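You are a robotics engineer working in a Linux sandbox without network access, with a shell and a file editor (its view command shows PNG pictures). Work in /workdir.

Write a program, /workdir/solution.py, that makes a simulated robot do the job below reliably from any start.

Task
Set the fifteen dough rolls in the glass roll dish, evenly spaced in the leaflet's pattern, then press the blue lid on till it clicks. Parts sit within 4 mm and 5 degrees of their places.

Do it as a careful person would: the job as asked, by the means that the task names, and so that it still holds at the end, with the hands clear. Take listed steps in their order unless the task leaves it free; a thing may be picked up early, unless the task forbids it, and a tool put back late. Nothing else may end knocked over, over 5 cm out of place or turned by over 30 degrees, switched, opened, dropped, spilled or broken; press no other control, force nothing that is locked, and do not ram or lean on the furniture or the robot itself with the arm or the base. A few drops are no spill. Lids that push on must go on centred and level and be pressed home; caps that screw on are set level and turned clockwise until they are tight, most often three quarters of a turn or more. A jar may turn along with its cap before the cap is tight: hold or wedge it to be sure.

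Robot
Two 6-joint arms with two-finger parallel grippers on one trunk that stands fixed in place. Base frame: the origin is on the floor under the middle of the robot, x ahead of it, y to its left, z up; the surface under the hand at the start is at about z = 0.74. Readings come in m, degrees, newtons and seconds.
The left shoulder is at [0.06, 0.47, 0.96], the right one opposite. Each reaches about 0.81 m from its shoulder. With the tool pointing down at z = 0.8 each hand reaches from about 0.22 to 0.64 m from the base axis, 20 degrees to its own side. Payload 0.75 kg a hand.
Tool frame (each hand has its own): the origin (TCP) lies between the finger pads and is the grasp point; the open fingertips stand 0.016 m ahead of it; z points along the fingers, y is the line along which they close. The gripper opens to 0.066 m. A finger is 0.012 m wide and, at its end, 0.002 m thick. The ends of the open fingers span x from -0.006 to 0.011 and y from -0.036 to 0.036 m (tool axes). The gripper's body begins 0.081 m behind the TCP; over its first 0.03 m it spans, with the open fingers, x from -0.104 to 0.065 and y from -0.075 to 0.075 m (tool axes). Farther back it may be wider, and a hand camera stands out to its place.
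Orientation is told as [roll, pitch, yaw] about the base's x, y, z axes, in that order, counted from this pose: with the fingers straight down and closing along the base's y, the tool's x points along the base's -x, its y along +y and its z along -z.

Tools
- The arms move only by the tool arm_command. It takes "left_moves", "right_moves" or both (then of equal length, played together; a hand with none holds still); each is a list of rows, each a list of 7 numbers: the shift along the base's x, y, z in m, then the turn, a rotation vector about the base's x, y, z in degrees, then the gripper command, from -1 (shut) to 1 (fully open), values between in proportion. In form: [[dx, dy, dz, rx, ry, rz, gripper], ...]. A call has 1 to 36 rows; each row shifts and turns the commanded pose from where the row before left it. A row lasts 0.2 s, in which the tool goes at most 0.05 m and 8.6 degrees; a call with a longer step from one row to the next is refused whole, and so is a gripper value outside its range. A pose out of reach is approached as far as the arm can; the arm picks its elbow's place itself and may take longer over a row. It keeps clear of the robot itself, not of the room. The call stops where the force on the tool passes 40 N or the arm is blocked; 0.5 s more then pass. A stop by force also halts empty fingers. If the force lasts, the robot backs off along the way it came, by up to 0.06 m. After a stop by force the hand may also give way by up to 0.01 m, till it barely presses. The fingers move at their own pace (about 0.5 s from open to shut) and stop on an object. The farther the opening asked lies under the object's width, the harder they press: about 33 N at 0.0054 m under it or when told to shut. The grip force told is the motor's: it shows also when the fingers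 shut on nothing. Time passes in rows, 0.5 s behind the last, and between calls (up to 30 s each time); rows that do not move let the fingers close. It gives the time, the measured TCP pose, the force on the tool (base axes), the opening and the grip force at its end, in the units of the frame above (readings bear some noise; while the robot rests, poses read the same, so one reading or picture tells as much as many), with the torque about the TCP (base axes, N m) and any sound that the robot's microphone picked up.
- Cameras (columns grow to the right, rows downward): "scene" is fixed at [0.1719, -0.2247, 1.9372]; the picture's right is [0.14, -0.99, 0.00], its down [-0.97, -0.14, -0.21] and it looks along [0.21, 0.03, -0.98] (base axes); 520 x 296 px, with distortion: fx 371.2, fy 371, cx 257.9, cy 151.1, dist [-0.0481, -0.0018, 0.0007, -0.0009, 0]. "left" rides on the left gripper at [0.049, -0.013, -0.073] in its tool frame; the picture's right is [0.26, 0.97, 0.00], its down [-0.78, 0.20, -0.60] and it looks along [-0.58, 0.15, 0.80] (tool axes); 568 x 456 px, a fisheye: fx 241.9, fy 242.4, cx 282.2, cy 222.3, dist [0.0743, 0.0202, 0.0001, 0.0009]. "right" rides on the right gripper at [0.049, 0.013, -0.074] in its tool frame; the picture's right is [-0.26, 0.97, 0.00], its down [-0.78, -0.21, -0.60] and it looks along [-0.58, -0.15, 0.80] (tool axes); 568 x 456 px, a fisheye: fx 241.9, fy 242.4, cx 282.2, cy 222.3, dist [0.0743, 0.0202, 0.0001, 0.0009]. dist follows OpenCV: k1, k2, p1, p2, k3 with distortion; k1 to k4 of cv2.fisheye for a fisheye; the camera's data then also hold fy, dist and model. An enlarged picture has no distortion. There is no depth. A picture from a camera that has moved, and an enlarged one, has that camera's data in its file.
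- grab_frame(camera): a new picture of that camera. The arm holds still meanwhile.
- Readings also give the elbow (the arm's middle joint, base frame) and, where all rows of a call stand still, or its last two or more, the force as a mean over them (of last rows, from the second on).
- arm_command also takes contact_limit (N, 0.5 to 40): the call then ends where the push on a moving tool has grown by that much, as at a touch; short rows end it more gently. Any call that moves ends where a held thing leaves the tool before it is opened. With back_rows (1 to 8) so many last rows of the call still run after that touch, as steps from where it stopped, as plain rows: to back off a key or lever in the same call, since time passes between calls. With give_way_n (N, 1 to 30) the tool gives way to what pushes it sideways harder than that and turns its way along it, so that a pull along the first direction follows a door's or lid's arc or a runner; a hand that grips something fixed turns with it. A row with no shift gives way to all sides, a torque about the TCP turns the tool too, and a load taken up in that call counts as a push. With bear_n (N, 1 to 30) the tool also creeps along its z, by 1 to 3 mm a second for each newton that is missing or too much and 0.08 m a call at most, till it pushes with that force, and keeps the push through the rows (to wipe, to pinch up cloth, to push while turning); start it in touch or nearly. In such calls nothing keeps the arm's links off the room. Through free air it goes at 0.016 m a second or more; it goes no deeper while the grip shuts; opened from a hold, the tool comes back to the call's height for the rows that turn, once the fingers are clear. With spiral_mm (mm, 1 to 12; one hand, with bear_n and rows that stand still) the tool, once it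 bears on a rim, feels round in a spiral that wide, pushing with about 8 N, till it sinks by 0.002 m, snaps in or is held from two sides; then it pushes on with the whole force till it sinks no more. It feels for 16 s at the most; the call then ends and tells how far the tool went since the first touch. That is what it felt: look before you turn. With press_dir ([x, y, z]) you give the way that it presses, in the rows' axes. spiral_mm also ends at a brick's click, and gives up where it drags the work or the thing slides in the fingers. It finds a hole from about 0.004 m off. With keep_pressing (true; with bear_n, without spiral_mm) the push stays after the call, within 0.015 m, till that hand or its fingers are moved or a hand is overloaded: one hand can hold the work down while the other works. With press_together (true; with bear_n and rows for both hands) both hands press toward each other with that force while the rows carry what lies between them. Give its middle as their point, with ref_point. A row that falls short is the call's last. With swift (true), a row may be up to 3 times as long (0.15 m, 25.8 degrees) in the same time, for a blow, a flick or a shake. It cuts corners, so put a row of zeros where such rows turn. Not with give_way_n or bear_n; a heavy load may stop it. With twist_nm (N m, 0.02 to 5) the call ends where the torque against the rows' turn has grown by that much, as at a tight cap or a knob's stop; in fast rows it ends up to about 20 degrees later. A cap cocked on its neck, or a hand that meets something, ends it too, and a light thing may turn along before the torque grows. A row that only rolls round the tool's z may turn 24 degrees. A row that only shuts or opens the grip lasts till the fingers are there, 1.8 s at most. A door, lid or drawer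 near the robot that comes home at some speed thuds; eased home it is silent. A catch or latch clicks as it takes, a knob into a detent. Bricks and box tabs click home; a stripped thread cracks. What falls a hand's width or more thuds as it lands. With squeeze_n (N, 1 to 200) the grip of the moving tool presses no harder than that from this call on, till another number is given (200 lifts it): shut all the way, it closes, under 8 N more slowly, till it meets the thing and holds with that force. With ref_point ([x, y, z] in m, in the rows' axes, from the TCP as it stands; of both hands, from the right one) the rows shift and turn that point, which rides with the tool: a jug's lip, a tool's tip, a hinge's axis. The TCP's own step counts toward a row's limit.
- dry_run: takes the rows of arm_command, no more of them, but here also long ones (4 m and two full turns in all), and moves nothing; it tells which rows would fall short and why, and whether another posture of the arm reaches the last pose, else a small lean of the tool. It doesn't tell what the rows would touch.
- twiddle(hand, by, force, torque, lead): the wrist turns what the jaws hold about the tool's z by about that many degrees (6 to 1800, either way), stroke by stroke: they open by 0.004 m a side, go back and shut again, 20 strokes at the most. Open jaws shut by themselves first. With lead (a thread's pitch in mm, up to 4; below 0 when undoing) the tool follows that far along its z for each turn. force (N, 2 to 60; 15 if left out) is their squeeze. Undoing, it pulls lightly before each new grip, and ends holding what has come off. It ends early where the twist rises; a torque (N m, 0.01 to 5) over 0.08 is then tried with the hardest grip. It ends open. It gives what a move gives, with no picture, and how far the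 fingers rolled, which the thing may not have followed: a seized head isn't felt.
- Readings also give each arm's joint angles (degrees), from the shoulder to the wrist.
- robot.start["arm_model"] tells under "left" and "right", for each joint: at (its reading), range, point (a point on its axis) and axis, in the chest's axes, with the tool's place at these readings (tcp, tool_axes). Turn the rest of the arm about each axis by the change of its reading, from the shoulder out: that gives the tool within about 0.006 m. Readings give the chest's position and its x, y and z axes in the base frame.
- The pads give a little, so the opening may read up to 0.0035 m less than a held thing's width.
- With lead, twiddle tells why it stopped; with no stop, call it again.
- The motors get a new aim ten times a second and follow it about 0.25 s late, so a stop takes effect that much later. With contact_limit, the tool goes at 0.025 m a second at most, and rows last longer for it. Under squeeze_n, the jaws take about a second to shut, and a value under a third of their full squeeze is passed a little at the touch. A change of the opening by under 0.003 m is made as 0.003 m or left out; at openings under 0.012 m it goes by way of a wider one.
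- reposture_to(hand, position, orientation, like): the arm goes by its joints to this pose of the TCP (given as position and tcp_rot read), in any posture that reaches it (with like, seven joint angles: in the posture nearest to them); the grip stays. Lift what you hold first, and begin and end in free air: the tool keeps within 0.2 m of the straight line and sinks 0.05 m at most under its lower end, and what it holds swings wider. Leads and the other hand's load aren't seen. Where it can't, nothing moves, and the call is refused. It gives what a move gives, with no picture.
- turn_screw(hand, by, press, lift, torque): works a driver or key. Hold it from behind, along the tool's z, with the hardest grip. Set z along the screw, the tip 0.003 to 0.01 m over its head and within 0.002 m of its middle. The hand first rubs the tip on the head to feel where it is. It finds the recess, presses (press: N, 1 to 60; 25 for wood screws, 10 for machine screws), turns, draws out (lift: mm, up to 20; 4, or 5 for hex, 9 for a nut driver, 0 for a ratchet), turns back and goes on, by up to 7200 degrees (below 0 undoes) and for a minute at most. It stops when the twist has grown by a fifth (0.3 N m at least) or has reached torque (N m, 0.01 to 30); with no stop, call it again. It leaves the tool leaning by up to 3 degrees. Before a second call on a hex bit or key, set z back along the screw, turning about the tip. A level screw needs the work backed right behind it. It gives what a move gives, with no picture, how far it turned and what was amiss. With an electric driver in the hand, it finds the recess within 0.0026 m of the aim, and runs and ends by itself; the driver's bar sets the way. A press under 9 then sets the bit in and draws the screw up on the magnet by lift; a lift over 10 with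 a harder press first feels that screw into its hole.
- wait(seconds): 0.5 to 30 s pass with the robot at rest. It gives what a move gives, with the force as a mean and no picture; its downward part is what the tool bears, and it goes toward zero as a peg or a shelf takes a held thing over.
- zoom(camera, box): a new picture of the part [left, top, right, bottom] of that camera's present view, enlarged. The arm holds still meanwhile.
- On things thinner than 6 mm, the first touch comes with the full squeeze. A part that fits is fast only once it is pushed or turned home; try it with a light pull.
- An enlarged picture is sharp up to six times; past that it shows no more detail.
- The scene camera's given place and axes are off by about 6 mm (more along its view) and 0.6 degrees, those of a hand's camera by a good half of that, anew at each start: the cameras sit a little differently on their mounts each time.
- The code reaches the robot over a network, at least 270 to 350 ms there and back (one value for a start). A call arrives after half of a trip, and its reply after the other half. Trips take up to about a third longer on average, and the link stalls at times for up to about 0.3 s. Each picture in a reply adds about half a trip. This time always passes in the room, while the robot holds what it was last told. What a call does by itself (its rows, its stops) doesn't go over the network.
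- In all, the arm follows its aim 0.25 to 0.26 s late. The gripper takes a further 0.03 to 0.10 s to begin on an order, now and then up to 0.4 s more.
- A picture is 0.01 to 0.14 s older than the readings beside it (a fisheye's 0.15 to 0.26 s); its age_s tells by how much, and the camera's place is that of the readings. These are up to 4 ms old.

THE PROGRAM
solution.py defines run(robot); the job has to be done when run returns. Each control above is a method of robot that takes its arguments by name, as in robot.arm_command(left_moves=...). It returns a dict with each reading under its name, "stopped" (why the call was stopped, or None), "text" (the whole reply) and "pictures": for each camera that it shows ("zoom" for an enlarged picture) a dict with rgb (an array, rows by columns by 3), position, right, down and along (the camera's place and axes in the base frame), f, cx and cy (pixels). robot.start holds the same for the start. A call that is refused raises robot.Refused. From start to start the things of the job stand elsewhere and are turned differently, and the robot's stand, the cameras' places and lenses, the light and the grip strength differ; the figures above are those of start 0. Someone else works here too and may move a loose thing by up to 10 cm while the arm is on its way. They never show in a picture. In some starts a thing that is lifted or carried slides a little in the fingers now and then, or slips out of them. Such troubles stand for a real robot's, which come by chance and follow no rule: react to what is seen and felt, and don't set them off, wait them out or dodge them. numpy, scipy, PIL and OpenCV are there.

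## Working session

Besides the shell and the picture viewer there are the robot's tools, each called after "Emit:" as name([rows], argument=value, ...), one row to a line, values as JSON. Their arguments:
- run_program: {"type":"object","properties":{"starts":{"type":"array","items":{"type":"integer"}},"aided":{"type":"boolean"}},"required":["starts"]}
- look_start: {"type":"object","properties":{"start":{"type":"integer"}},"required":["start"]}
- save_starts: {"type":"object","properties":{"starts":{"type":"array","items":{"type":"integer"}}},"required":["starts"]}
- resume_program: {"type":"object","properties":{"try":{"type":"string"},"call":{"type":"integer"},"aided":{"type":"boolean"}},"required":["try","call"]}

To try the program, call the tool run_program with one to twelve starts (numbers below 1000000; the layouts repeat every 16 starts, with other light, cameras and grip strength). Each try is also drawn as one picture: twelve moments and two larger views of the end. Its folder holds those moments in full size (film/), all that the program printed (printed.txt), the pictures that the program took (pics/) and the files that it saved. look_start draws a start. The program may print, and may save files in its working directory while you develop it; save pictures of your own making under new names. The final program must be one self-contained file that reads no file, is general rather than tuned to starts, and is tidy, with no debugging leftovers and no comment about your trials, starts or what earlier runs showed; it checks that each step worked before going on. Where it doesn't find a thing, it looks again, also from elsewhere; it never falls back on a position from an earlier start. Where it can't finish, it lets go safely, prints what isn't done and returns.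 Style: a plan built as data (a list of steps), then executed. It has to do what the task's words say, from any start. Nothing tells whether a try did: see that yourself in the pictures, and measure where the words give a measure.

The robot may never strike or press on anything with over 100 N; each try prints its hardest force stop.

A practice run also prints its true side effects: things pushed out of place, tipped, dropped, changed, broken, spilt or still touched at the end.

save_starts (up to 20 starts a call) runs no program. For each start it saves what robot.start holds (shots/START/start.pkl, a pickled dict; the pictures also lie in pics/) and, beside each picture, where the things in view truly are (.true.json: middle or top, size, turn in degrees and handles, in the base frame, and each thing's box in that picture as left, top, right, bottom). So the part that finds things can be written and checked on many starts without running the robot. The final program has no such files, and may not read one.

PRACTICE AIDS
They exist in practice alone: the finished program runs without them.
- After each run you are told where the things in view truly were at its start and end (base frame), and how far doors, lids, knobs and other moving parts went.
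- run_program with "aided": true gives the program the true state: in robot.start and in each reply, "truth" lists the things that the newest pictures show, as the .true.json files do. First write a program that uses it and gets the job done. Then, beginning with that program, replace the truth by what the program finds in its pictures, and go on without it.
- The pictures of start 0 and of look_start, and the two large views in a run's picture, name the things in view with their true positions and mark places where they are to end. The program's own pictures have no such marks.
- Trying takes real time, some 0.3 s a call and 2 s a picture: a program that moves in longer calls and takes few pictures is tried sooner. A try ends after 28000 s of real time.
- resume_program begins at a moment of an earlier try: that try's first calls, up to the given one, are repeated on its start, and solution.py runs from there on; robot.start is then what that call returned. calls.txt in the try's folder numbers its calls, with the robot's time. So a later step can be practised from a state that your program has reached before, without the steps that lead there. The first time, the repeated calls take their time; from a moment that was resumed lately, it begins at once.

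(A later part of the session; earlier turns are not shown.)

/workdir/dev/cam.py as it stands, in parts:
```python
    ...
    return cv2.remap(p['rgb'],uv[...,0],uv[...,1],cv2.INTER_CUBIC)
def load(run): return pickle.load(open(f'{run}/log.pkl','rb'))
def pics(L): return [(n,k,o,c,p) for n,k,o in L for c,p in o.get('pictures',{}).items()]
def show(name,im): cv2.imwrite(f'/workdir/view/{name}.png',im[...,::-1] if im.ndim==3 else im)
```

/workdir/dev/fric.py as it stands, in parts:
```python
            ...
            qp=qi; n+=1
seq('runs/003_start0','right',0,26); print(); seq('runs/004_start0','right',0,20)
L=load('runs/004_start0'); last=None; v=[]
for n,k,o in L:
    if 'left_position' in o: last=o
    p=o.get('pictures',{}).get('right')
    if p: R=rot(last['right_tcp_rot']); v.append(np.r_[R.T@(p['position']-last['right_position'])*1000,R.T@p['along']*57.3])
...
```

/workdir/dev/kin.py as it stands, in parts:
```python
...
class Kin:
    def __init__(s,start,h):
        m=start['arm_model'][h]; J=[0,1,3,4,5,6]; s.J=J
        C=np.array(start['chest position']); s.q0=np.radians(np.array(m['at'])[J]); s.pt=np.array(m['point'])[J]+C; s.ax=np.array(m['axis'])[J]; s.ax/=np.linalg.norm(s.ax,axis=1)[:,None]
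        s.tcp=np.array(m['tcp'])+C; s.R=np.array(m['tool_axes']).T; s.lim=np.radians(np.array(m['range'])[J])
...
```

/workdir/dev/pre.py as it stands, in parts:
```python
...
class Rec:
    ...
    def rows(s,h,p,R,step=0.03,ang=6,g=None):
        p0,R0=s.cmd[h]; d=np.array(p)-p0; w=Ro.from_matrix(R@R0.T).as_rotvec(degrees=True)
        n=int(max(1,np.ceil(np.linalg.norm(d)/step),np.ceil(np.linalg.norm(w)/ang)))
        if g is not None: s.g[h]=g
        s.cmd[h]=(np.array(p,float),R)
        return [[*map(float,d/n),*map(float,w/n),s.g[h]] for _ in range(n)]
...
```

```bash
mkdir -p /workdir/src && cd /workdir && cat > src/p1_arm.py <<'E'
"""Set fifteen dough rolls in the glass dish in the leaflet's pattern and press the lid on.

Lengths are in metres and points in the base frame. A pose is the vector
[x, y, z, lean about x, lean about y, spin], with its angles in radians.
"""
from dataclasses import dataclass

import cv2
import numpy as np
from scipy.optimize import least_squares
from scipy.spatial.transform import Rotation

DOWN = np.diag([-1.0, 1.0, -1.0])
UP = np.array([0.0, 0.0, 1.0])
OPEN = 0.066
FINGERTIP = 0.016


class Trouble(Exception):
    """A step could not be done."""


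# ---------------------------------------------------------------- geometry

def turn(vector):
    return cv2.Rodrigues(np.asarray(vector, float))[0]


def turn_vector(matrix):
    return Rotation.from_matrix(matrix).as_rotvec()


def unit(vectors):
    return vectors / (np.linalg.norm(vectors, axis=-1, keepdims=True) + 1e-12)


def attitude(pose):
    """The tool's axes, as columns, at a pose."""
    return turn([pose[3], pose[4], 0.0]) @ turn(UP * pose[5]) @ DOWN


def in_degrees(x, y, z, lean_x=0.0, lean_y=0.0, spin=0.0):
    return np.r_[x, y, z, np.radians([lean_x, lean_y, spin])]


def shifted(pose, shift):
    return np.r_[pose[:3] + shift, pose[3:]]


# -------------------------------------------------------------------- arms

class Arm:
    """One arm: its kinematics, the errors of its readings and the friction in its joints."""

    JOINTS = [0, 1, 3, 4, 5, 6]
    STICKING = np.radians([0.3, 1.2, 0.8, 0.6, 0.5, 0.3])
    TRIM_JOINTS = [0, 1, 4]

    def __init__(self, robot, hand):
        self.robot, self.hand = robot, hand
        model = robot.start["arm_model"][hand]
        chest = np.array(robot.start["chest axes"]).T
        origin = np.array(robot.start["chest position"])
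        self.home = np.radians(model["at"])[self.JOINTS]
        self.limits = np.radians(model["range"])[self.JOINTS]
        self.origins = np.array(model["point"])[self.JOINTS] @ chest.T + origin
        self.axes = unit(np.array(model["axis"])[self.JOINTS] @ chest.T)
        self.home_point = chest @ model["tcp"] + origin
        self.home_axes = Rotation.from_matrix(chest @ np.array(model["tool_axes"]).T).as_matrix()
        self.shoulder = self.origins[1]
        self.offsets = np.zeros(6)
        self.mount = np.zeros(6)
        self.opening = OPEN
        self.read(robot.start)
        self.order = self.joints.copy()
        self.lag_up, self.lag_down = self.STICKING / 2, -self.STICKING / 2
        self.pose = np.r_[self.tool()[1], np.radians(robot.start[hand + "_tcp_rot"])]

    def chain(self, joints):
        """The tool's axes and place, and each joint's place and axis."""
        rotation, shift, origins, axes = np.eye(3), np.zeros(3), [], []
        for origin, axis, angle in zip(self.origins, self.axes, joints - self.home):
            origins.append(rotation @ origin + shift)
            axes.append(rotation @ axis)
            step = turn(axes[-1] * angle)
            rotation, shift = step @ rotation, step @ (shift - origins[-1]) + origins[-1]
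        return rotation @ self.home_axes, rotation @ self.home_point + shift, np.array(origins), np.array(axes)

    def solve(self, axes, point, joints):
        """The joint angles near `joints` that put the tool there, or None."""
        for _ in range(40):
            now_axes, now_point, origins, joint_axes = self.chain(joints)
            error = np.r_[point - now_point, turn_vector(axes @ now_axes.T)]
            if np.abs(error).max() < 1e-5:
                return joints
            jacobian = np.r_[np.cross(joint_axes, now_point - origins).T, joint_axes.T]
            step = np.linalg.lstsq(jacobian, error, rcond=None)[0]
            joints = joints + step / max(1.0, np.abs(step).max() / 0.4)
        return None

    def joints_at(self, pose):
        """The joint readings at which the tool truly has this pose, or None if out of reach."""
        side = np.sign(self.shoulder[1])
        way = pose[:2] - self.shoulder[:2]
        heading = -side * np.arctan2(way[1], way[0])
        joints = self.solve(attitude(pose), pose[:3], np.array([heading, 0.3, 1.5, 0.0, 1.3, heading + side * pose[5]]))
        if joints is None:
            return None
        joints = joints - self.offsets
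        spare = np.radians([8, 5, 18, 8, 5, 8])
        inside = (joints > self.limits[:, 0] + spare) & (joints < self.limits[:, 1] - spare)
        return joints if inside.all() and joints[4] > 0.25 else None

    def read(self, reply):
        rough = np.radians(reply[self.hand + "_joint angles"])[self.JOINTS]
        axes = Rotation.from_euler("xyz", reply[self.hand + "_tcp_rot"], degrees=True).as_matrix() @ DOWN
        fine = self.solve(axes, np.array(reply[self.hand + "_position"]), rough)
        self.joints = rough if fine is None else fine
        self.width = reply[self.hand + "_width"]
        self.force = np.array(reply[self.hand + "_force"])

    def tool(self):
        """Where the tool truly is: its axes and its place."""
        return self.chain(self.joints + self.offsets)[:2]

    def send(self, orders, **options):
        """Play a list of commanded joint angles as rows, and learn from how the joints trail them."""
        before, replies = self.joints, []
        for first in range(0, len(orders), 36):
            rows, (axes, point) = [], self.chain(self.order)[:2]
            for order in orders[first:first + 36]:
                next_axes, next_point = self.chain(order)[:2]
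                step = np.r_[next_point - point, np.degrees(turn_vector(next_axes @ axes.T))]
                rows.append(step.round(6).tolist() + [2 * self.opening / OPEN - 1])
                axes, point = next_axes, next_point
            replies.append(self.robot.arm_command(**{self.hand + "_moves": rows}, **options))
            self.order = order
            self.read(replies[-1])
            if replies[-1]["stopped"]:
                self.order = self.joints + (self.lag_up + self.lag_down) / 2
                self.pose = np.r_[self.tool()[1], self.pose[3:]]
                return replies[-1]
        lag, moved = self.order - self.joints, self.joints - before
        rose, fell = moved > np.radians(0.12), moved < -np.radians(0.12)
        self.lag_up = np.where(rose, lag, np.where(fell, lag + self.STICKING, np.maximum(self.lag_up, lag)))
        self.lag_down = np.where(fell, lag, np.where(rose, lag - self.STICKING, np.minimum(self.lag_down, lag)))
        return replies[-1]

    def lag_toward(self, way):
        """How far each command must lead its joint for the joint to go this way."""
        still = np.abs(way) < np.radians(0.02)
        return np.where(still, self.order - self.joints, np.where(way > 0, self.lag_up, self.lag_down))

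    def move(self, *poses, pace=0.03, rest=1, **options):
        """Go through the poses on straight lines; `pace` is the mean length of a row."""
        path, joints = [], self.joints
        for pose in poses:
            if self.joints_at(pose) is None:
                raise Trouble(f"the {self.hand} hand cannot reach {np.round(pose[:3], 3)}")
            change = pose - self.pose
            count = int(max(np.linalg.norm(change[:3]) / pace, np.linalg.norm(change[3:]) / np.radians(5.5))) + 2
            for part in np.arange(1, count + 1) / count:
                between = self.pose + change * (part - 0.05 * np.sin(2 * np.pi * part))
                solved = self.solve(attitude(between), between[:3], joints + self.offsets)
                if solved is not None:
                    joints = solved - self.offsets
                    path.append(joints)
            self.pose = np.array(pose, float)
        lag, orders = self.order - self.joints, []
        for index, joints in enumerate(path):
            way = joints - (path[index - 1] if index else self.joints)
            wanted = np.where(np.abs(way) < np.radians(0.02), lag, self.lag_toward(way))
            lag = lag + np.clip(wanted - lag, -0.012, 0.012)
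            orders.append(joints + lag)
        return self.send(orders + orders[-1:] * rest, **options)

    def trim(self, point, across=0.0007, upright=0.001, tries=9):
        """Nudge the tool against its friction till it is at the point; tells whether it got there."""
        for attempt in range(tries + 1):
            _, now, origins, axes = self.chain(self.joints + self.offsets)
            error = point - now
            if np.linalg.norm(error[:2]) < across and abs(error[2]) < upright:
                return True
            if attempt == tries:
                return False
            error[2] *= abs(error[2]) > 0.7 * upright
            way = np.zeros(6)
            way[self.TRIM_JOINTS] = np.linalg.solve(np.cross(axes, now - origins)[self.TRIM_JOINTS].T, error)
            self.send([self.joints + way + self.lag_toward(way)] * 3)

    def set_fingers(self, opening, **options):
        self.opening = opening
        return self.send([self.order] * 2, **options)

    def look(self):
        return View(self.robot.grab_frame(camera=self.hand)["pictures"][self.hand], self)

E
cat > src/p2_view.py <<'E'

# ---------------------------------------------------------------- pictures

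def finger_slices(width, margin=0.0):
    """Outlines across both fingers, from tip to root, in the tool frame: [finger, slice, point, xyz]."""
    back = np.r_[np.linspace(0.0, 0.066, 12), 0.08, 0.097]
    half = np.minimum(0.0065 + 0.34 * back, 0.029)[:, None] + margin
    thick = np.minimum(0.0025 + 0.37 * back, 0.022)[:, None] + 2 * margin
    across = np.tile(np.linspace(-1, 1, 5), 2)
    outer = np.repeat([0.0, 1.0], 5)
    depth = FINGERTIP - back[:, None] + margin * (back[:, None] == 0) + 0 * outer
    finger = np.stack([0.001 + half * across, width / 2 - margin + thick * outer, depth], -1)
    return np.array([finger, finger * [1, -1, 1]])


class View:
    """A picture from a hand's fisheye camera, with the camera's true place."""

    def __init__(self, picture, arm):
        self.rgb, self.arm, self.joints, self.width = picture["rgb"], arm, arm.joints, arm.width
        self.focal = np.array([picture["f"], picture.get("fy", picture["f"])])
        self.middle = np.array([picture["cx"], picture["cy"]])
        self.bend = np.r_[picture["dist"][3::-1], 1.0]
        axes, point = arm.chain(arm.joints)[:2]
        told = Rotation.from_matrix(np.array([picture[name] for name in ("right", "down", "along")]).T)
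        self.on_tool = axes.T @ told.as_matrix(), axes.T @ (picture["position"] - point)
        self.settle()

    def placed(self, offsets, mount):
        axes, point = self.arm.chain(self.joints + offsets)[:2]
        return axes @ turn(mount[:3]) @ self.on_tool[0], point + axes @ (self.on_tool[1] + mount[3:])

    def settle(self, margin=0.002):
        """Take over the arm's calibration, and mark the pixels that show neither gripper nor lens rim."""
        self.axes, self.position = self.placed(self.arm.offsets, self.arm.mount)
        self.tool_axes, self.tool_point = self.arm.chain(self.joints + self.arm.offsets)[:2]
        height, width = self.rgb.shape[:2]
        grid = np.stack(np.meshgrid(np.arange(0, width, 4) + 1.5, np.arange(0, height, 4) + 1.5), -1)
        rays = self.rays(grid)
        clear = (rays @ self.axes[:, 2] > 0.47) & (rays @ self.tool_axes[:, 2] > 0.2)
        self.clear = cv2.resize(clear.astype(np.uint8), (width, height), interpolation=cv2.INTER_NEAREST)
        for finger in self.project(finger_slices(self.width, margin) @ self.tool_axes.T + self.tool_point):
            for pair in zip(finger, finger[1:]):
                cv2.fillConvexPoly(self.clear, cv2.convexHull(np.vstack(pair).round().astype(np.int32)), 0)

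    def project(self, points):
        local = (points - self.position) @ self.axes
        off_axis = np.hypot(local[..., 0], local[..., 1]) + 1e-12
        angle = np.arctan2(off_axis, local[..., 2])
        scale = angle * np.polyval(self.bend, angle ** 2) / off_axis
        return local[..., :2] * scale[..., None] * self.focal + self.middle

    def rays(self, pixels):
        flat = (pixels - self.middle) / self.focal
        angles = np.linspace(0.0, 1.6, 400)
        angle = np.interp(np.linalg.norm(flat, axis=-1), angles * np.polyval(self.bend, angles ** 2), angles)
        return np.concatenate([unit(flat) * np.sin(angle)[..., None], np.cos(angle)[..., None]], -1) @ self.axes.T

    def sample(self, image, points):
        """The image's values where the points show, and whether they do show."""
        pixels = self.project(points).astype(np.float32).reshape(-1, points.shape[-2], 2)
        values = cv2.remap(image, pixels, None, cv2.INTER_LINEAR)
        seen = cv2.remap(self.clear, pixels, None, cv2.INTER_NEAREST) > 0
        return values.reshape(points.shape[:-1] + image.shape[2:]), seen.reshape(points.shape[:-1])


# ------------------------------------------------------------- calibration

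def match_features(views):
    """Features that two views share: the views' numbers, and the rays in each camera's own axes."""
    sift, features, matches = cv2.SIFT_create(nfeatures=800, contrastThreshold=0.012), [], []
    for view in views:
        view.settle(margin=0.006)
        spots, looks = sift.detectAndCompute(cv2.cvtColor(view.rgb, cv2.COLOR_RGB2GRAY), view.clear)
        if len(spots) < 10:
            features.append(None)
            continue
        pixels = np.array([spot.pt for spot in spots]) - 0.25
        features.append((view.rays(pixels) @ view.axes, unit(np.sqrt(looks)).astype(np.float32)))
    for first, one in enumerate(features):
        for second, other in enumerate(features[:first]):
            if one is None or other is None:
                continue
            gaps = 1 - one[1] @ other[1].T
            best, (nearest, runner_up) = gaps.argmin(1), np.partition(gaps, 1, axis=1)[:, :2].T
            good = (nearest < 0.55 * runner_up) & (gaps.argmin(0)[best] == np.arange(len(best)))
            matches.append(np.c_[np.tile([first, second], (good.sum(), 1)), one[0][good], other[0][best[good]]])
    matches = np.vstack(matches)
    return matches[:, :2].astype(int), matches[:, 2:].reshape(-1, 2, 3)


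def calibrate(arms, views):
    """Find the joints' zero errors and the cameras' mounts that make matched rays meet.

    Returns the points in which the rays meet.
    """
    pairs, rays = match_features(views)
    spread = np.tile(np.r_[np.radians([2, 1, 1, 4, 3, 0.7]), [0.008] * 3, [0.004] * 3], len(arms))

    def lines(values):
        errors = dict(zip(arms, (values * spread).reshape(-1, 2, 6)))
        axes, places = map(np.array, zip(*(view.placed(*errors[view.arm]) for view in views)))
        return np.einsum("mkij,mkj->mki", axes[pairs], rays), places[pairs]

    def misses(values):
        ways, places = lines(values)
        normals = np.cross(ways, unit(places[:, 1] - places[:, 0])[:, None])
        miss = (normals[:, 0] * ways[:, 1]).sum(1) / np.sqrt((normals ** 2).sum((1, 2)) + 1e-4)
        return miss * views[0].focal[0]

    values = np.zeros(len(spread))
    for scale in (12, 8, 5, 3, 2, 1.2, 0.8, 0.5, 0.4, 0.4, 0.4, 0.4):
        miss = misses(values)
        slopes = np.array([misses(values + 1e-3 * step) - miss for step in np.eye(len(values))]).T / 1e-3
        weights = 1 / (1 + (miss / (2 * scale)) ** 2) ** 2 / scale ** 2 / 20
        values -= np.linalg.solve(slopes.T * weights @ slopes + np.eye(len(values)), slopes.T @ (weights * miss) + values)
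    good = np.abs(misses(values)) < 0.6
    for arm, (offsets, mount) in zip(arms, (values * spread).reshape(-1, 2, 6)):
        arm.offsets, arm.mount = offsets, mount
    for view in views:
        view.settle()
    ways, places = lines(values)
    normal = np.cross(ways[:, 0], ways[:, 1])
    reach = (np.cross(places[:, 1] - places[:, 0], ways[:, 1]) * normal).sum(1) / ((normal ** 2).sum(1) + 1e-12)
    points = places[:, 0] + ways[:, 0] * reach[:, None]
    return points[good & (reach > 0.1) & (np.linalg.norm(normal, axis=1) > 0.15)], np.bincount(pairs[good].ravel(), minlength=len(views)), good.mean()

E
cat > dev/lib.py <<'E'
import glob,pickle,sys,types,os
import numpy as np,cv2
np.set_printoptions(precision=4,suppress=True,linewidth=200)
S=types.ModuleType('S'); sys.modules['S']=S
exec(compile(''.join(open(f).read() for f in sorted(glob.glob('/workdir/src/p*.py'))),'/workdir/dev/_all.py','exec'),S.__dict__)
open('/workdir/dev/_all.py','w').write(''.join(open(f).read() for f in sorted(glob.glob('/workdir/src/p*.py'))))
def load(run): return pickle.load(open(f'{run}/log.pkl','rb'))
def replay(L):
    rb=types.SimpleNamespace(start=L[0][2]); arms={h:S.Arm(rb,h) for h in('left','right')}; V=[]
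    for n,(nm,k,o) in enumerate(L):
        if 'left_position' in o:
            for a in arms.values(): a.read(o)
        for c,p in o.get('pictures',{}).items():
            if c in arms and n: v=S.View(p,arms[c]); v.tag=nm; v.n=n; v.truth=o.get('truth'); V.append(v)
    return arms,V
def show(name,im): cv2.imwrite(f'/workdir/view/{name}.png',im[...,::-1] if im.ndim==3 else im)
def tile(ims,cols):
    ims=list(ims)+[ims[0]*0]*(-len(ims)%cols); return np.vstack([np.hstack(ims[k:k+cols]) for k in range(0,len(ims),cols)])
E
cat > dev/t1.py <<'E'
from lib import *
import time
arms,V=replay(load('runs/004_start0')); A=list(arms.values())
Lf=[v for v in V if v.arm.hand=='left']; Rt=[v for v in V if v.arm.hand=='right' and 'rand' in v.tag]
def rep():
    for a in A: print('  ',a.hand,np.degrees(a.offsets).round(2),np.degrees(a.mount[:3]).round(2),(a.mount[3:]*1000).round(1))
def reset():
    for a in A: a.offsets=np.zeros(6); a.mount=np.zeros(6)
t=time.time(); X,n,g=S.calibrate(A,Lf+Rt); print(time.time()-t,len(X),n,g); rep()
b=X[(X[:,0]<0.52)&(X[:,0]>0.22)&(X[:,1]>0)&(X[:,1]<0.18)]; print('board z',np.median(b[:,2]))
ims=[v.rgb//2+v.rgb//2*v.clear[...,None] for v in (Lf[0],Rt[0])]; show('a',cv2.resize(np.hstack(ims),None,fx=1.4,fy=1.4))
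rs=np.random.RandomState(0)
for k in range(4):
    reset(); t=time.time(); X,n,g=S.calibrate(A,list(rs.choice(Lf,8,False))+list(rs.choice(Rt,10,False))); b=X[(X[:,0]<0.52)&(X[:,0]>0.22)&(X[:,1]>0)&(X[:,1]<0.18)]; print(round(time.time()-t,1),len(X),n,round(g,2),np.median(b[:,2])); rep()
E
python3 dev/t1.py
```

```text
6.402071237564087 12016 [1005 1092 1106  985 1156 1038 1068  915  946 1010 1068  990 1080 1241  343  287  532  315  430  878  281  469   82  378  571  685  364  883  719 1066  253  236  411 1073   16  315  147  493   41
  462  871  279  664  686] 0.7290459150244444
   left [ 1.32  0.69 -0.23 -3.66  0.26 -0.04] [-0.05 -0.07  0.03] [-1.8  2.7 -7. ]
   right [-1.17  0.21 -0.02  3.31  0.95 -0.65] [-0.39 -0.44 -0.3 ] [-2.8  1.6 -2.4]
board z 0.750188543208226
2.3 2792 [411 533 609 519 599 613 548 574 172 294 333 161 438 157 218  60 311 110] 0.78 0.7505620108099313
   left [ 1.31  0.7  -0.29 -3.65  0.34 -0.03] [-0.12 -0.07  0.01] [-1.7  2.4 -7.3]
   right [-1.14  0.22 -0.06  3.27  0.97 -0.59] [-0.4  -0.33 -0.28] [-3.   1.7 -3.1]
2.2 2357 [523 522 480 523 558 450 476 513   5 113 121 219 306 140 344 146 259  82] 0.77 0.7514836539155424
   left [ 1.34  0.61 -0.29 -3.64  0.38 -0.03] [-0.1 -0.1  0. ] [-1.5  2.6 -7. ]
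   right [-1.13  0.01  0.07  3.33  0.9  -0.6 ] [-0.25 -0.38 -0.29] [-2.9  2.3 -2.4]
2.2 2749 [582 429 562 521 580 580 573 528  34  94 429 219  82 310 174 474 249  54] 0.78 0.7514334898782604
   left [ 1.27  0.46 -0.04 -3.58  0.25 -0.08] [-0.09 -0.1   0.02] [-1.6  2.7 -7. ]
   right [-1.11 -0.05  0.13  3.31  0.86 -0.67] [-0.37 -0.32 -0.32] [-3.3  1.8 -2.1]
2.2 2699 [429 515 531 541 408 549 587 540 188 233 331 262 104 464 133  90   0 389] 0.79 0.7503870766048143
   left [ 1.24  0.55 -0.16 -3.69  0.24 -0.04] [-0.04 -0.16 -0.  ] [-1.2  2.4 -6.4]
   right [-1.12  0.27 -0.22  3.25  1.09 -0.68] [-0.4  -0.47 -0.31] [-3.1  1.1 -2.9]
```

View /workdir/view/a.png

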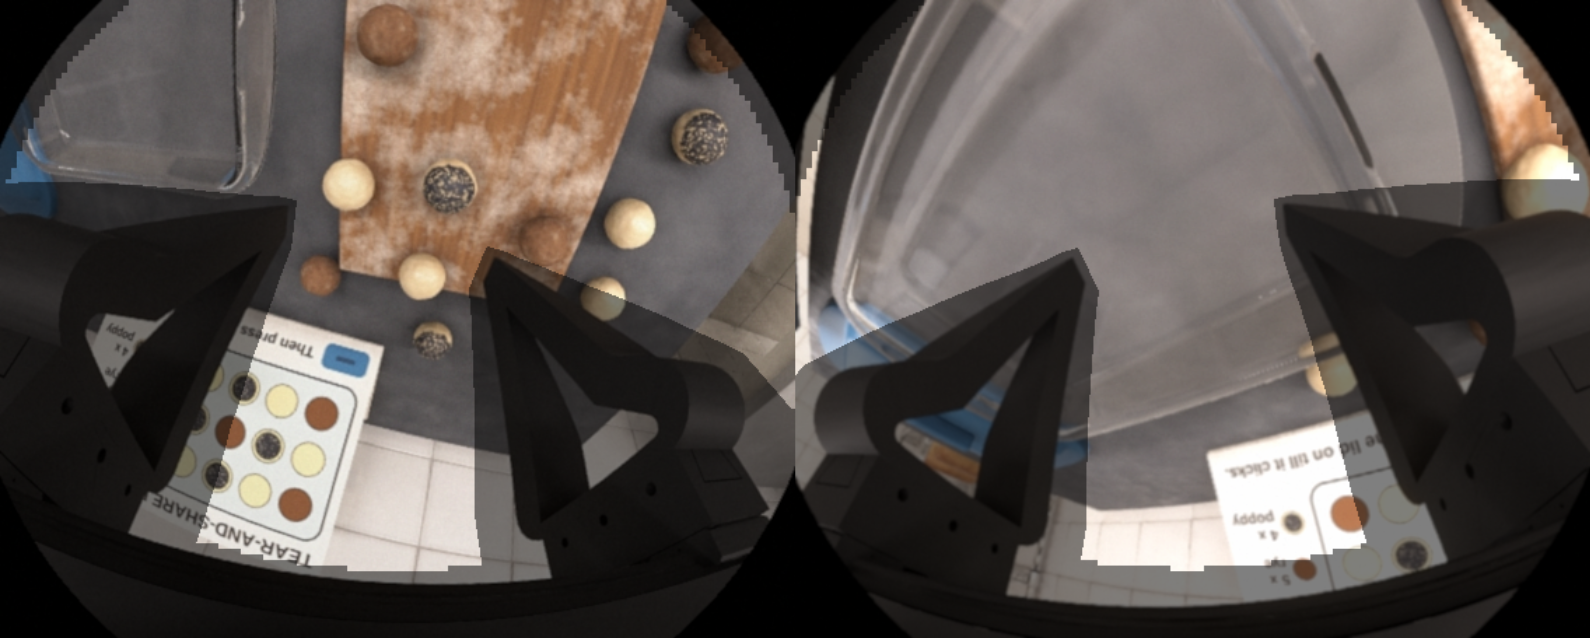

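```bash
cd /workdir && df -h . | tail -1 && cat > dev/wrap.py <<'E'

import pickle, time as _time, traceback
class _Log:
    def __init__(s, robot):
        s._r=robot; s.start=robot.start; s.Refused=robot.Refused; s.log=[('start',{},s._strip(robot.start))]; s.truth=robot.start.get('truth'); s.notes=[]
    def _strip(s,o):
        o=dict(o); o['pictures']={c:{k:v for k,v in p.items() if k!='rgb'} for c,p in o.get('pictures',{}).items()}; return o
    def __getattr__(s,name):
        def call(**k):
            o=getattr(s._r,name)(**k); s.log.append((name,k,s._strip(o))); s.truth=o.get('truth',s.truth)
            if o.get('stopped'): print(f'   [call {len(s.log)-1} {name} stopped: {o["stopped"]}]')
            extra=[l for l in o['text'].split('\n') if not l.startswith(('left_','right_','chest','time_s','left joints','right joints','taken'))]
            if name=='arm_command' and extra: print(f'   [call {len(s.log)-1}]',extra)
            return o
        return call
_run=run
def run(robot):
    np.set_printoptions(precision=4,suppress=True,linewidth=200)
    r=_Log(robot)
    try: _run(r)
    except Exception: print(traceback.format_exc())
    finally: pickle.dump(r.log,open('log.pkl','wb'))
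E
python3 - <<'E'
s=open('/workdir/dev/lib.py').read()
s=s.replace("def load(run): return pickle.load(open(f'{run}/log.pkl','rb'))","""def load(run):
    L=pickle.load(open(f'{run}/log.pkl','rb')); files=[f for f in sorted(glob.glob(f'{run}/pics/*.png'),key=lambda f:int(os.path.basename(f).split('_')[0])) if not os.path.basename(f).startswith('000')]
    for nm,k,o in L[1:]:
        for c,p in o.get('pictures',{}).items():
            f=files.pop(0); assert c in f; p['file']=f
            if 'rgb' not in p: p['rgb']=cv2.imread(f)[...,::-1].copy()
    return L""").replace("v.tag=nm;","v.tag=nm; v.file=p['file'];")
open('/workdir/dev/lib.py','w').write(s)
E
cat > dev/e1.py <<'E'

SWEEP = [(0.34, 0.20, 1.00, 0, 20, 0), (0.30, 0.30, 0.93, -20, -15, -30), (0.43, 0.28, 0.95, -15, 0, -55), (0.47, 0.22, 0.98, 10, -18, 10),
         (0.44, 0.12, 0.91, -10, -15, -20), (0.33, 0.08, 0.94, 15, 0, 35), (0.36, 0.12, 0.97, -15, 10, -90), (0.31, 0.15, 0.96, 0, 8, -130),(0.40, 0.34, 1.0, -5, 18, -15)]
def run(robot):
    left,right=arms=[Arm(robot,h) for h in('left','right')]
    def mir(a,p):
        s=np.sign(a.shoulder[1]); return in_degrees(*(np.array(p)*[1,s,1,s,1,s]))
    park=(0.32,0.5,1.0,0,0,0)
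    left.move(mir(left,park)); views=[]
    for a in (right,left):
        for p in SWEEP:
            a.move(mir(a,p),rest=2); views.append(a.look())
        if a is right:
            for p in [(0.44,0.6,1.02,0,15,15),(0.44,0.68,1.0,0,10,-60)]: a.move(mir(a,p),rest=2); views.append(a.look())
        a.move(mir(a,park))
    X,n,g=calibrate(arms,views); print(n,g)
    for a in arms: print('  ',a.hand,np.degrees(a.offsets).round(2),np.degrees(a.mount[:3]).round(2),(a.mount[3:]*1000).round(1))
    T=robot.start['truth']; D=[t for t in T if t['name']=='glass roll dish'][0]
    rolls=sorted([t for t in T if 'dough' in t['name'] and t['centre'][0]>0.25],key=lambda t:np.hypot(*(np.array(t['centre'][:2])-right.shoulder[:2])))
    a=right
    def trim(p,**k):
        n=len(robot.log); e0=a.tool()[1]-p; ok=a.trim(p,**k); print('trim',ok,len(robot.log)-n,'from',(e0*1000).round(1),'to',((a.tool()[1]-p)*1000).round(1),'lags',np.degrees(a.lag_down).round(2),np.degrees(a.lag_up).round(2))
    for k,t in enumerate(rolls[:2]):
        c=np.array(t['centre']); pose=np.r_[c+UP*0.007,0,-0.2,0]
        if a.joints_at(shifted(pose,UP*0.07)) is None: continue
        a.move(shifted(pose,UP*0.07)); trim(pose[:3]+UP*0.07,across=0.002,upright=0.004); a.look()
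        a.move(pose,pace=0.012); trim(pose[:3],across=0.0015,upright=0.0015); a.look()
        o=a.set_fingers(0.0,squeeze_n=3); print('grip',o['right_width'],o['right_gripper_force'],o['time_s']); a.look()
        print('tcp-roll',((a.tool()[1]-c)*1000).round(1))
        a.move(shifted(pose,UP*0.09)); 
        goal=np.r_[np.array(D['centre'][:2])+[0,0.116*(1-2*k)],0.745+0.018+0.007+0.002,0,-0.2,0]
        a.move(shifted(goal,UP*0.08)); a.look(); print('width',a.width)
        a.move(shifted(goal,UP*0.003),pace=0.012); trim(goal[:3]); a.look()
        print('held',[x for x in robot.truth if 'dough' in x['name'] and np.linalg.norm(np.array(x['centre'])-goal[:3])<0.03],a.tool()[1])
        for _ in range(3): a.read(robot.wait(seconds=0.5)); print('creep',((a.tool()[1]-goal[:3])*1000).round(1))
        o=a.set_fingers(a.width+0.009); print('open',o['right_width'],((a.tool()[1]-goal[:3])*1000).round(1))
        a.move(shifted(goal,UP*0.08),pace=0.015); a.set_fingers(OPEN); a.look()
        print('placed',[x for x in robot.truth if 'dough' in x['name'] and np.linalg.norm(np.array(x['centre'])-goal[:3])<0.03],goal[:3])
E
cat src/p1*.py src/p2*.py dev/e1.py dev/wrap.py > solution.py; python3 - <<'E'
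import sys; sys.path.insert(0,'/workdir/dev')
from lib import *
exec(open('/workdir/dev/e1.py').read().split('def run')[0])
rb=types.SimpleNamespace(start=pickle.load(open('/workdir/shots/0/start.pkl','rb')))
for h,s in(('left',1),('right',-1)):
    a=S.Arm(rb,h)
    for p in SWEEP+[(0.44,0.6,1.02,0,15,15),(0.44,0.68,1.0,0,10,-60),(0.32,0.5,1.0,0,0,0)]:
        q=a.joints_at(S.in_degrees(*(np.array(p)*[1,s,1,s,1,s]))); print(h,None if q is None else np.degrees(q).round(0))
E
```

```text
/dev/vda        252G  1.6G   80G   2% /
left [38. 17. 81. 12. 98. 38.]
left [ 28. -19. 140.  17.  38. -13.]
left [ 21.  10.  99.  15.  66. -40.]
left [ 39.  19.  82. -20.  72.  54.]
left [44. 24. 87. -4. 51. 26.]
left [59. 35. 63. -8. 95. 94.]
left [ 42.  19.  83.  18.  76. -52.]
left [ 49.  15.  90.   6.  80. -82.]
left [16. 12. 88. 10. 96.  0.]
left [-17.  18.  74.  -4. 102.  -2.]
left [-27.  21.  72.  -5.  95. -87.]
left [ -7. -17. 120.  -0.  78.  -7.]
right [38. 17. 81. 12. 98. 38.]
right [ 28. -19. 140.  17.  38. -13.]
right [ 20.  10.  99.  15.  66. -40.]
right [ 39.  19.  82. -20.  72.  54.]
right [44. 24. 88. -4. 51. 26.]
right [59. 35. 63. -8. 95. 94.]
right [ 42.  19.  83.  18.  76. -53.]
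right [ 49.  15.  90.   6.  80. -82.]
right [16. 12. 88. 10. 96.  0.]
right [-17.  18.  74.  -4. 102.  -2.]
right [-27.  22.  72.  -5.  95. -87.]
right [ -7. -17. 120.  -0.  78.  -7.]
```

Emit:
run_program(starts=[3,4], aided=true)

```text
start 3: the program ran to its end; ended at 180 s after 98 calls; force stops 0; side effects: none; picture: runs/005_start3/film.png
truly, at the start (base frame, m): glass roll dish middle [0.357, -0.246, 0.767], turned -89.0 degrees; rye dough roll middle [0.382, 0.247, 0.758], turned 61.0 degrees; white dough roll middle [0.296, 0.005, 0.77], turned -153.0 degrees; poppy seed dough roll middle [0.475, 0.154, 0.77], turned -32.0 degrees; white dough roll middle [0.386, 0.167, 0.77], turned 60.0 degrees; rye dough roll middle [0.279, 0.161, 0.77], turned -170.0 degrees; white dough roll middle [0.498, 0.244, 0.758], turned -98.0 degrees; poppy seed dough roll middle [0.619, 0.064, 0.758], turned -40.0 degrees; rye dough roll middle [0.384, 0.091, 0.77], turned -100.0 degrees; poppy seed dough roll middle [0.575, -0.222, 0.758], turned -97.0 degrees; white dough roll middle [0.241, 0.093, 0.77], turned 0.0 degrees; white dough roll middle [0.374, -0.003, 0.77], turned -104.0 degrees; poppy seed dough roll middle [0.3, 0.253, 0.758], turned -48.0 degrees; white dough roll middle [0.46, 0.038, 0.77], turned 80.0 degrees; rye dough roll middle [0.543, 0.007, 0.77], turned -41.0 degrees; roll dish lid middle [0.46, -0.645, 0.766], turned -1.0 degrees
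truly, at the end (base frame, m): glass roll dish middle [0.357, -0.245, 0.767], turned -89.0 degrees; rye dough roll middle [0.382, 0.247, 0.758], turned 61.0 degrees; white dough roll middle [0.357, -0.128, 0.763], turned -151.0 degrees; poppy seed dough roll middle [0.475, 0.154, 0.77], turned -32.0 degrees; white dough roll middle [0.386, 0.167, 0.77], turned 60.0 degrees; rye dough roll middle [0.279, 0.161, 0.77], turned -170.0 degrees; white dough roll middle [0.498, 0.244, 0.758], turned -98.0 degrees; poppy seed dough roll middle [0.619, 0.064, 0.758], turned -40.0 degrees; rye dough roll middle [0.384, 0.091, 0.77], turned -100.0 degrees; poppy seed dough roll middle [0.575, -0.222, 0.758], turned -97.0 degrees; white dough roll middle [0.241, 0.093, 0.77], turned 0.0 degrees; rye dough roll middle [0.544, -0.116, 0.758], turned -148.0 degrees; white dough roll middle [0.359, -0.358, 0.763], turned -104.0 degrees; poppy seed dough roll middle [0.3, 0.253, 0.758], turned -48.0 degrees; white dough roll middle [0.46, 0.038, 0.77], turned 80.0 degrees; rye dough roll middle [0.543, 0.007, 0.77], turned -41.0 degrees
[267  95  97 182 218 111 213  98 188   5  59 415 224 356 254 391 292 429 607 321] 0.6942124964008062
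   left [ 0.49  0.02 -0.2  -0.73  0.1   1.3 ] [-0.26  0.   -0.55] [-1.2 -0.1  0.1]
   right [ 1.03  0.2  -0.28 -3.72  1.12  1.85] [-0.3  -0.21  0.79] [ 3.5  1.  -3.9]
trim True 3 from [-2.8 -4.4 -9. ] to [ 0.7 -0.6  1.7] lags [-0.35 -1.05 -1.25  0.48  0.19 -0.55] [-0.05  0.15 -0.45  1.11  0.69 -0.25]
trim True 8 from [ 0.8 -0.6  3.7] to [ 0.  -0.1 -0.1] lags [-0.24 -0.32 -2.18  0.55  0.56 -0.97] [ 0.1   0.88 -1.26  1.3   1.06 -0.38]
grip 0.0382 3.6 124.5
tcp-roll [ 0.1 -1.1  6.4]
width 0.0382
trim True 3 from [-2.2  0.5  3.7] to [-0.4 -0.6 -0.6] lags [-0.19 -0.45 -1.81  0.37  0.12 -0.29] [ 0.11  0.84 -0.98  0.97  0.8   0.01]
held [{'name': 'white dough roll', 'centre': [0.357, -0.127, 0.764], 'size': [0.044, 0.044, 0.036], 'yaw': -153.0, 'tilt': 0, 'foot_top_z': [0.746, 0.782]}] [ 0.3566 -0.1306  0.7714]
creep [-0.3 -0.3 -0.3]
creep [-0.2 -0.1 -0.1]
creep [-0.2  0.2  0.2]
open 0.046 [ 1.8 -2.4  0.7]
placed [{'name': 'white dough roll', 'centre': [0.357, -0.128, 0.763], 'size': [0.044, 0.044, 0.036], 'yaw': -151.0, 'tilt': 0, 'foot_top_z': [0.745, 0.781]}] [ 0.357 -0.13   0.772]
trim True 0 from [-1.6 -1.2 -0.7] to [-1.6 -1.2 -0.7] lags [-0.29 -0.03 -2.57 -0.27  1.04 -0.56] [ 0.01  1.17 -1.77  0.33  1.54 -0.26]
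trim True 2 from [0.7 1.8 2. ] to [0.3 1.3 1.5] lags [-0.6  -0.05 -2.19  0.53  1.13 -0.25] [-0.22  1.42 -1.37  1.13  1.84  0.05]
grip 0.0385 1.2 157.3
tcp-roll [ 0.  -5.7  0.1]
width 0.0385
trim True 3 from [-2.6  0.6  2.1] to [ 0.1  0.5 -0.6] lags [-0.08  0.14 -1.42 -1.59 -0.02  1.03] [ 0.22  1.38 -0.61 -0.99  0.48  1.33]
held [{'name': 'white dough roll', 'centre': [0.358, -0.359, 0.771], 'size': [0.044, 0.044, 0.036], 'yaw': -103.0, 'tilt': 2, 'foot_top_z': [0.752, 0.79]}] [ 0.3571 -0.3615  0.7714]
creep [-0.3  0.4 -0.8]
creep [-0.4  0.4 -0.9]
creep [-0.5  0.3 -0.9]
open 0.0476 [-0.6  0.5 -1. ]
placed [{'name': 'white dough roll', 'centre': [0.359, -0.358, 0.763], 'size': [0.044, 0.044, 0.036], 'yaw': -104.0, 'tilt': 0, 'foot_top_z': [0.745, 0.781]}] [ 0.357 -0.362  0.772]

start 4: the program ran to its end; ended at 187 s after 101 calls; force stops 0; side effects: none; picture: runs/005_start4/film.png
truly, at the start (base frame, m): glass roll dish middle [0.375, -0.35, 0.767], turned -90.0 degrees; rye dough roll middle [0.47, 0.143, 0.758], turned 126.0 degrees; white dough roll middle [0.245, -0.082, 0.77], turned -40.0 degrees; poppy seed dough roll middle [0.619, -0.072, 0.758], turned 17.0 degrees; white dough roll middle [0.43, 0.038, 0.77], turned 19.0 degrees; rye dough roll middle [0.301, 0.068, 0.77], turned -25.0 degrees; white dough roll middle [0.521, -0.111, 0.77], turned 106.0 degrees; poppy seed dough roll middle [0.542, 0.056, 0.77], turned -16.0 degrees; rye dough roll middle [0.43, -0.111, 0.77], turned -171.0 degrees; poppy seed dough roll middle [0.549, 0.162, 0.758], turned -140.0 degrees; white dough roll middle [0.241, -0.007, 0.77], turned 0.0 degrees; rye dough roll middle [0.386, -0.039, 0.77], turned -155.0 degrees; white dough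 roll middle [0.368, 0.141, 0.758], turned -158.0 degrees; poppy seed dough roll middle [0.253, 0.145, 0.758], turned -76.0 degrees; white dough roll middle [0.538, -0.225, 0.758], turned -140.0 degrees; rye dough roll middle [0.457, -0.042, 0.77], turned -87.0 degrees
truly, at the end (base frame, m): glass roll dish middle [0.374, -0.353, 0.767], turned -90.0 degrees; rye dough roll middle [0.47, 0.143, 0.758], turned 126.0 degrees; white dough roll middle [0.245, -0.082, 0.77], turned -40.0 degrees; poppy seed dough roll middle [0.619, -0.072, 0.758], turned 17.0 degrees; white dough roll middle [0.43, 0.038, 0.77], turned 19.0 degrees; rye dough roll middle [0.301, 0.068, 0.77], turned -25.0 degrees; white dough roll middle [0.521, -0.111, 0.77], turned 106.0 degrees; poppy seed dough roll middle [0.542, 0.056, 0.77], turned -16.0 degrees; rye dough roll middle [0.374, -0.234, 0.763], turned -171.0 degrees; poppy seed dough roll middle [0.549, 0.162, 0.758], turned -140.0 degrees; white dough roll middle [0.241, -0.007, 0.77], turned 0.0 degrees; rye dough roll middle [0.386, -0.039, 0.77], turned -155.0 degrees; white dough roll middle [0.368, 0.141, 0.758], turned -158.0 degrees; poppy seed dough roll middle [0.253, 0.145, 0.758], turned -76.0 degrees; white dough roll middle [0.373, -0.465, 0.763], turned -140.0 degrees; rye dough roll middle [0.457, -0.042, 0.77], turned -87.0 degrees
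[228 116  86 120 120 114 285 147 222   1  46 316 189 229 178 251 136 368 397 279] 0.6557040082219938
   left [ 0.18  0.4  -0.07 -0.78  1.41  2.65] [-0.05 -0.33 -1.13] [-2.  -0.4  4.5]
   right [ 0.08  0.57 -0.44 -0.43  1.94  2.82] [ 0.12 -0.15  1.16] [-3.8  3.4  7.1]
trim True 2 from [-3.7 -0.7 -7.6] to [-0.2 -1.2 -0.7] lags [-0.1  -1.27 -1.04 -0.36  0.   -0.16] [ 0.23 -0.07 -0.24  0.24  0.5   0.14]
trim True 8 from [0.3 1.2 7.1] to [-0.9 -0.2 -0.3] lags [-2.3   0.24 -0.51 -0.23  1.07 -0.35] [-0.42  1.44  0.33  0.37  1.57 -0.05]
grip 0.0377 0.7 123.7
tcp-roll [  4.  -13.4   1. ]
width 0.0381
trim True 5 from [-0.6 -0.   4.2] to [ 0.1 -0.5 -0.8] lags [ 0.02 -0.46 -1.57 -1.05  0.14  1.22] [ 0.72  1.14 -0.73 -0.45  0.64  1.52]
held [{'name': 'rye dough roll', 'centre': [0.374, -0.234, 0.769], 'size': [0.044, 0.044, 0.036], 'yaw': -170.0, 'tilt': 4, 'foot_top_z': [0.75, 0.789]}] [ 0.3751 -0.2345  0.7712]
creep [ 0.2 -0.5 -0.4]
creep [ 0.2 -0.4 -0.3]
creep [ 0.2 -0.3 -0.1]
open 0.0461 [ 1.4 -3.1  0.9]
placed [{'name': 'rye dough roll', 'centre': [0.374, -0.234, 0.763], 'size': [0.044, 0.044, 0.036], 'yaw': -171.0, 'tilt': 0, 'foot_top_z': [0.745, 0.781]}] [ 0.375 -0.234  0.772]
trim True 1 from [-2.2  1.2 -3.7] to [ 0.4  1.8 -1.8] lags [ 0.04 -0.76 -1.43 -1.23  0.68  0.6 ] [ 0.49  0.81 -0.63 -0.61  1.18  0.9 ]
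trim True 5 from [-2.1 -0.7 -2.7] to [ 0.2 -0.1  0.3] lags [-0.01 -0.98 -1.05 -1.44  0.1   0.69] [ 0.32  0.33 -0.25 -0.84  0.6   1.13]
grip 0.0379 0.6 167.0
tcp-roll [1.8 0.6 7.7]
width 0.0377
trim True 1 from [-2.3  1.8  2.5] to [-0.2  0.5  0.2] lags [ 0.63  0.15 -0.99 -6.19 -0.67  6.17] [ 0.93  1.35 -0.19 -5.59 -0.17  6.47]
held [{'name': 'white dough roll', 'centre': [0.373, -0.465, 0.763], 'size': [0.044, 0.044, 0.036], 'yaw': -140.0, 'tilt': 1, 'foot_top_z': [0.745, 0.782]}] [ 0.3748 -0.4655  0.7722]
creep [-0.6  0.3 -0.2]
creep [-0.7  0.2 -0.3]
creep [-0.7  0.2 -0.3]
open 0.0467 [-1.1 -1.8 -0.3]
placed [{'name': 'white dough roll', 'centre': [0.373, -0.465, 0.763], 'size': [0.044, 0.044, 0.036], 'yaw': -140.0, 'tilt': 0, 'foot_top_z': [0.745, 0.781]}] [ 0.375 -0.466  0.772]
```

```bash
cd /workdir; cat runs/005_start3/printed.txt | cut -c1-250
```

```text
[267  95  97 182 218 111 213  98 188   5  59 415 224 356 254 391 292 429 607 321] 0.6942124964008062
   left [ 0.49  0.02 -0.2  -0.73  0.1   1.3 ] [-0.26  0.   -0.55] [-1.2 -0.1  0.1]
   right [ 1.03  0.2  -0.28 -3.72  1.12  1.85] [-0.3  -0.21  0.79] [ 3.5  1.  -3.9]
trim True 3 from [-2.8 -4.4 -9. ] to [ 0.7 -0.6  1.7] lags [-0.35 -1.05 -1.25  0.48  0.19 -0.55] [-0.05  0.15 -0.45  1.11  0.69 -0.25]
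trim True 8 from [ 0.8 -0.6  3.7] to [ 0.  -0.1 -0.1] lags [-0.24 -0.32 -2.18  0.55  0.56 -0.97] [ 0.1   0.88 -1.26  1.3   1.06 -0.38]
grip 0.0382 3.6 124.5
tcp-roll [ 0.1 -1.1  6.4]
width 0.0382
trim True 3 from [-2.2  0.5  3.7] to [-0.4 -0.6 -0.6] lags [-0.19 -0.45 -1.81  0.37  0.12 -0.29] [ 0.11  0.84 -0.98  0.97  0.8   0.01]
held [{'name': 'white dough roll', 'centre': [0.357, -0.127, 0.764], 'size': [0.044, 0.044, 0.036], 'yaw': -153.0, 'tilt': 0, 'foot_top_z': [0.746, 0.782]}] [ 0.3566 -0.1306  0.7714]
creep [-0.3 -0.3 -0.3]
creep [-0.2 -0.1 -0.1]
creep [-0.2  0.2  0.2]
open 0.046 [ 1.8 -2.4  0.7]
placed [{'name': 'white dough roll', 'centre': [0.357, -0.128, 0.763], 'size': [0.044, 0.044, 0.036], 'yaw': -151.0, 'tilt': 0, 'foot_top_z': [0.745, 0.781]}] [ 0.357 -0.13   0.772]
trim True 0 from [-1.6 -1.2 -0.7] to [-1.6 -1.2 -0.7] lags [-0.29 -0.03 -2.57 -0.27  1.04 -0.56] [ 0.01  1.17 -1.77  0.33  1.54 -0.26]
trim True 2 from [0.7 1.8 2. ] to [0.3 1.3 1.5] lags [-0.6  -0.05 -2.19  0.53  1.13 -0.25] [-0.22  1.42 -1.37  1.13  1.84  0.05]
grip 0.0385 1.2 157.3
tcp-roll [ 0.  -5.7  0.1]
width 0.0385
trim True 3 from [-2.6  0.6  2.1] to [ 0.1  0.5 -0.6] lags [-0.08  0.14 -1.42 -1.59 -0.02  1.03] [ 0.22  1.38 -0.61 -0.99  0.48  1.33]
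held [{'name': 'white dough roll', 'centre': [0.358, -0.359, 0.771], 'size': [0.044, 0.044, 0.036], 'yaw': -103.0, 'tilt': 2, 'foot_top_z': [0.752, 0.79]}] [ 0.3571 -0.3615  0.7714]
creep [-0.3  0.4 -0.8]
creep [-0.4  0.4 -0.9]
creep [-0.5  0.3 -0.9]
open 0.0476 [-0.6  0.5 -1. ]
placed [{'name': 'white dough roll', 'centre': [0.359, -0.358, 0.763], 'size': [0.044, 0.044, 0.036], 'yaw': -104.0, 'tilt': 0, 'foot_top_z': [0.745, 0.781]}] [ 0.357 -0.362  0.772]
```

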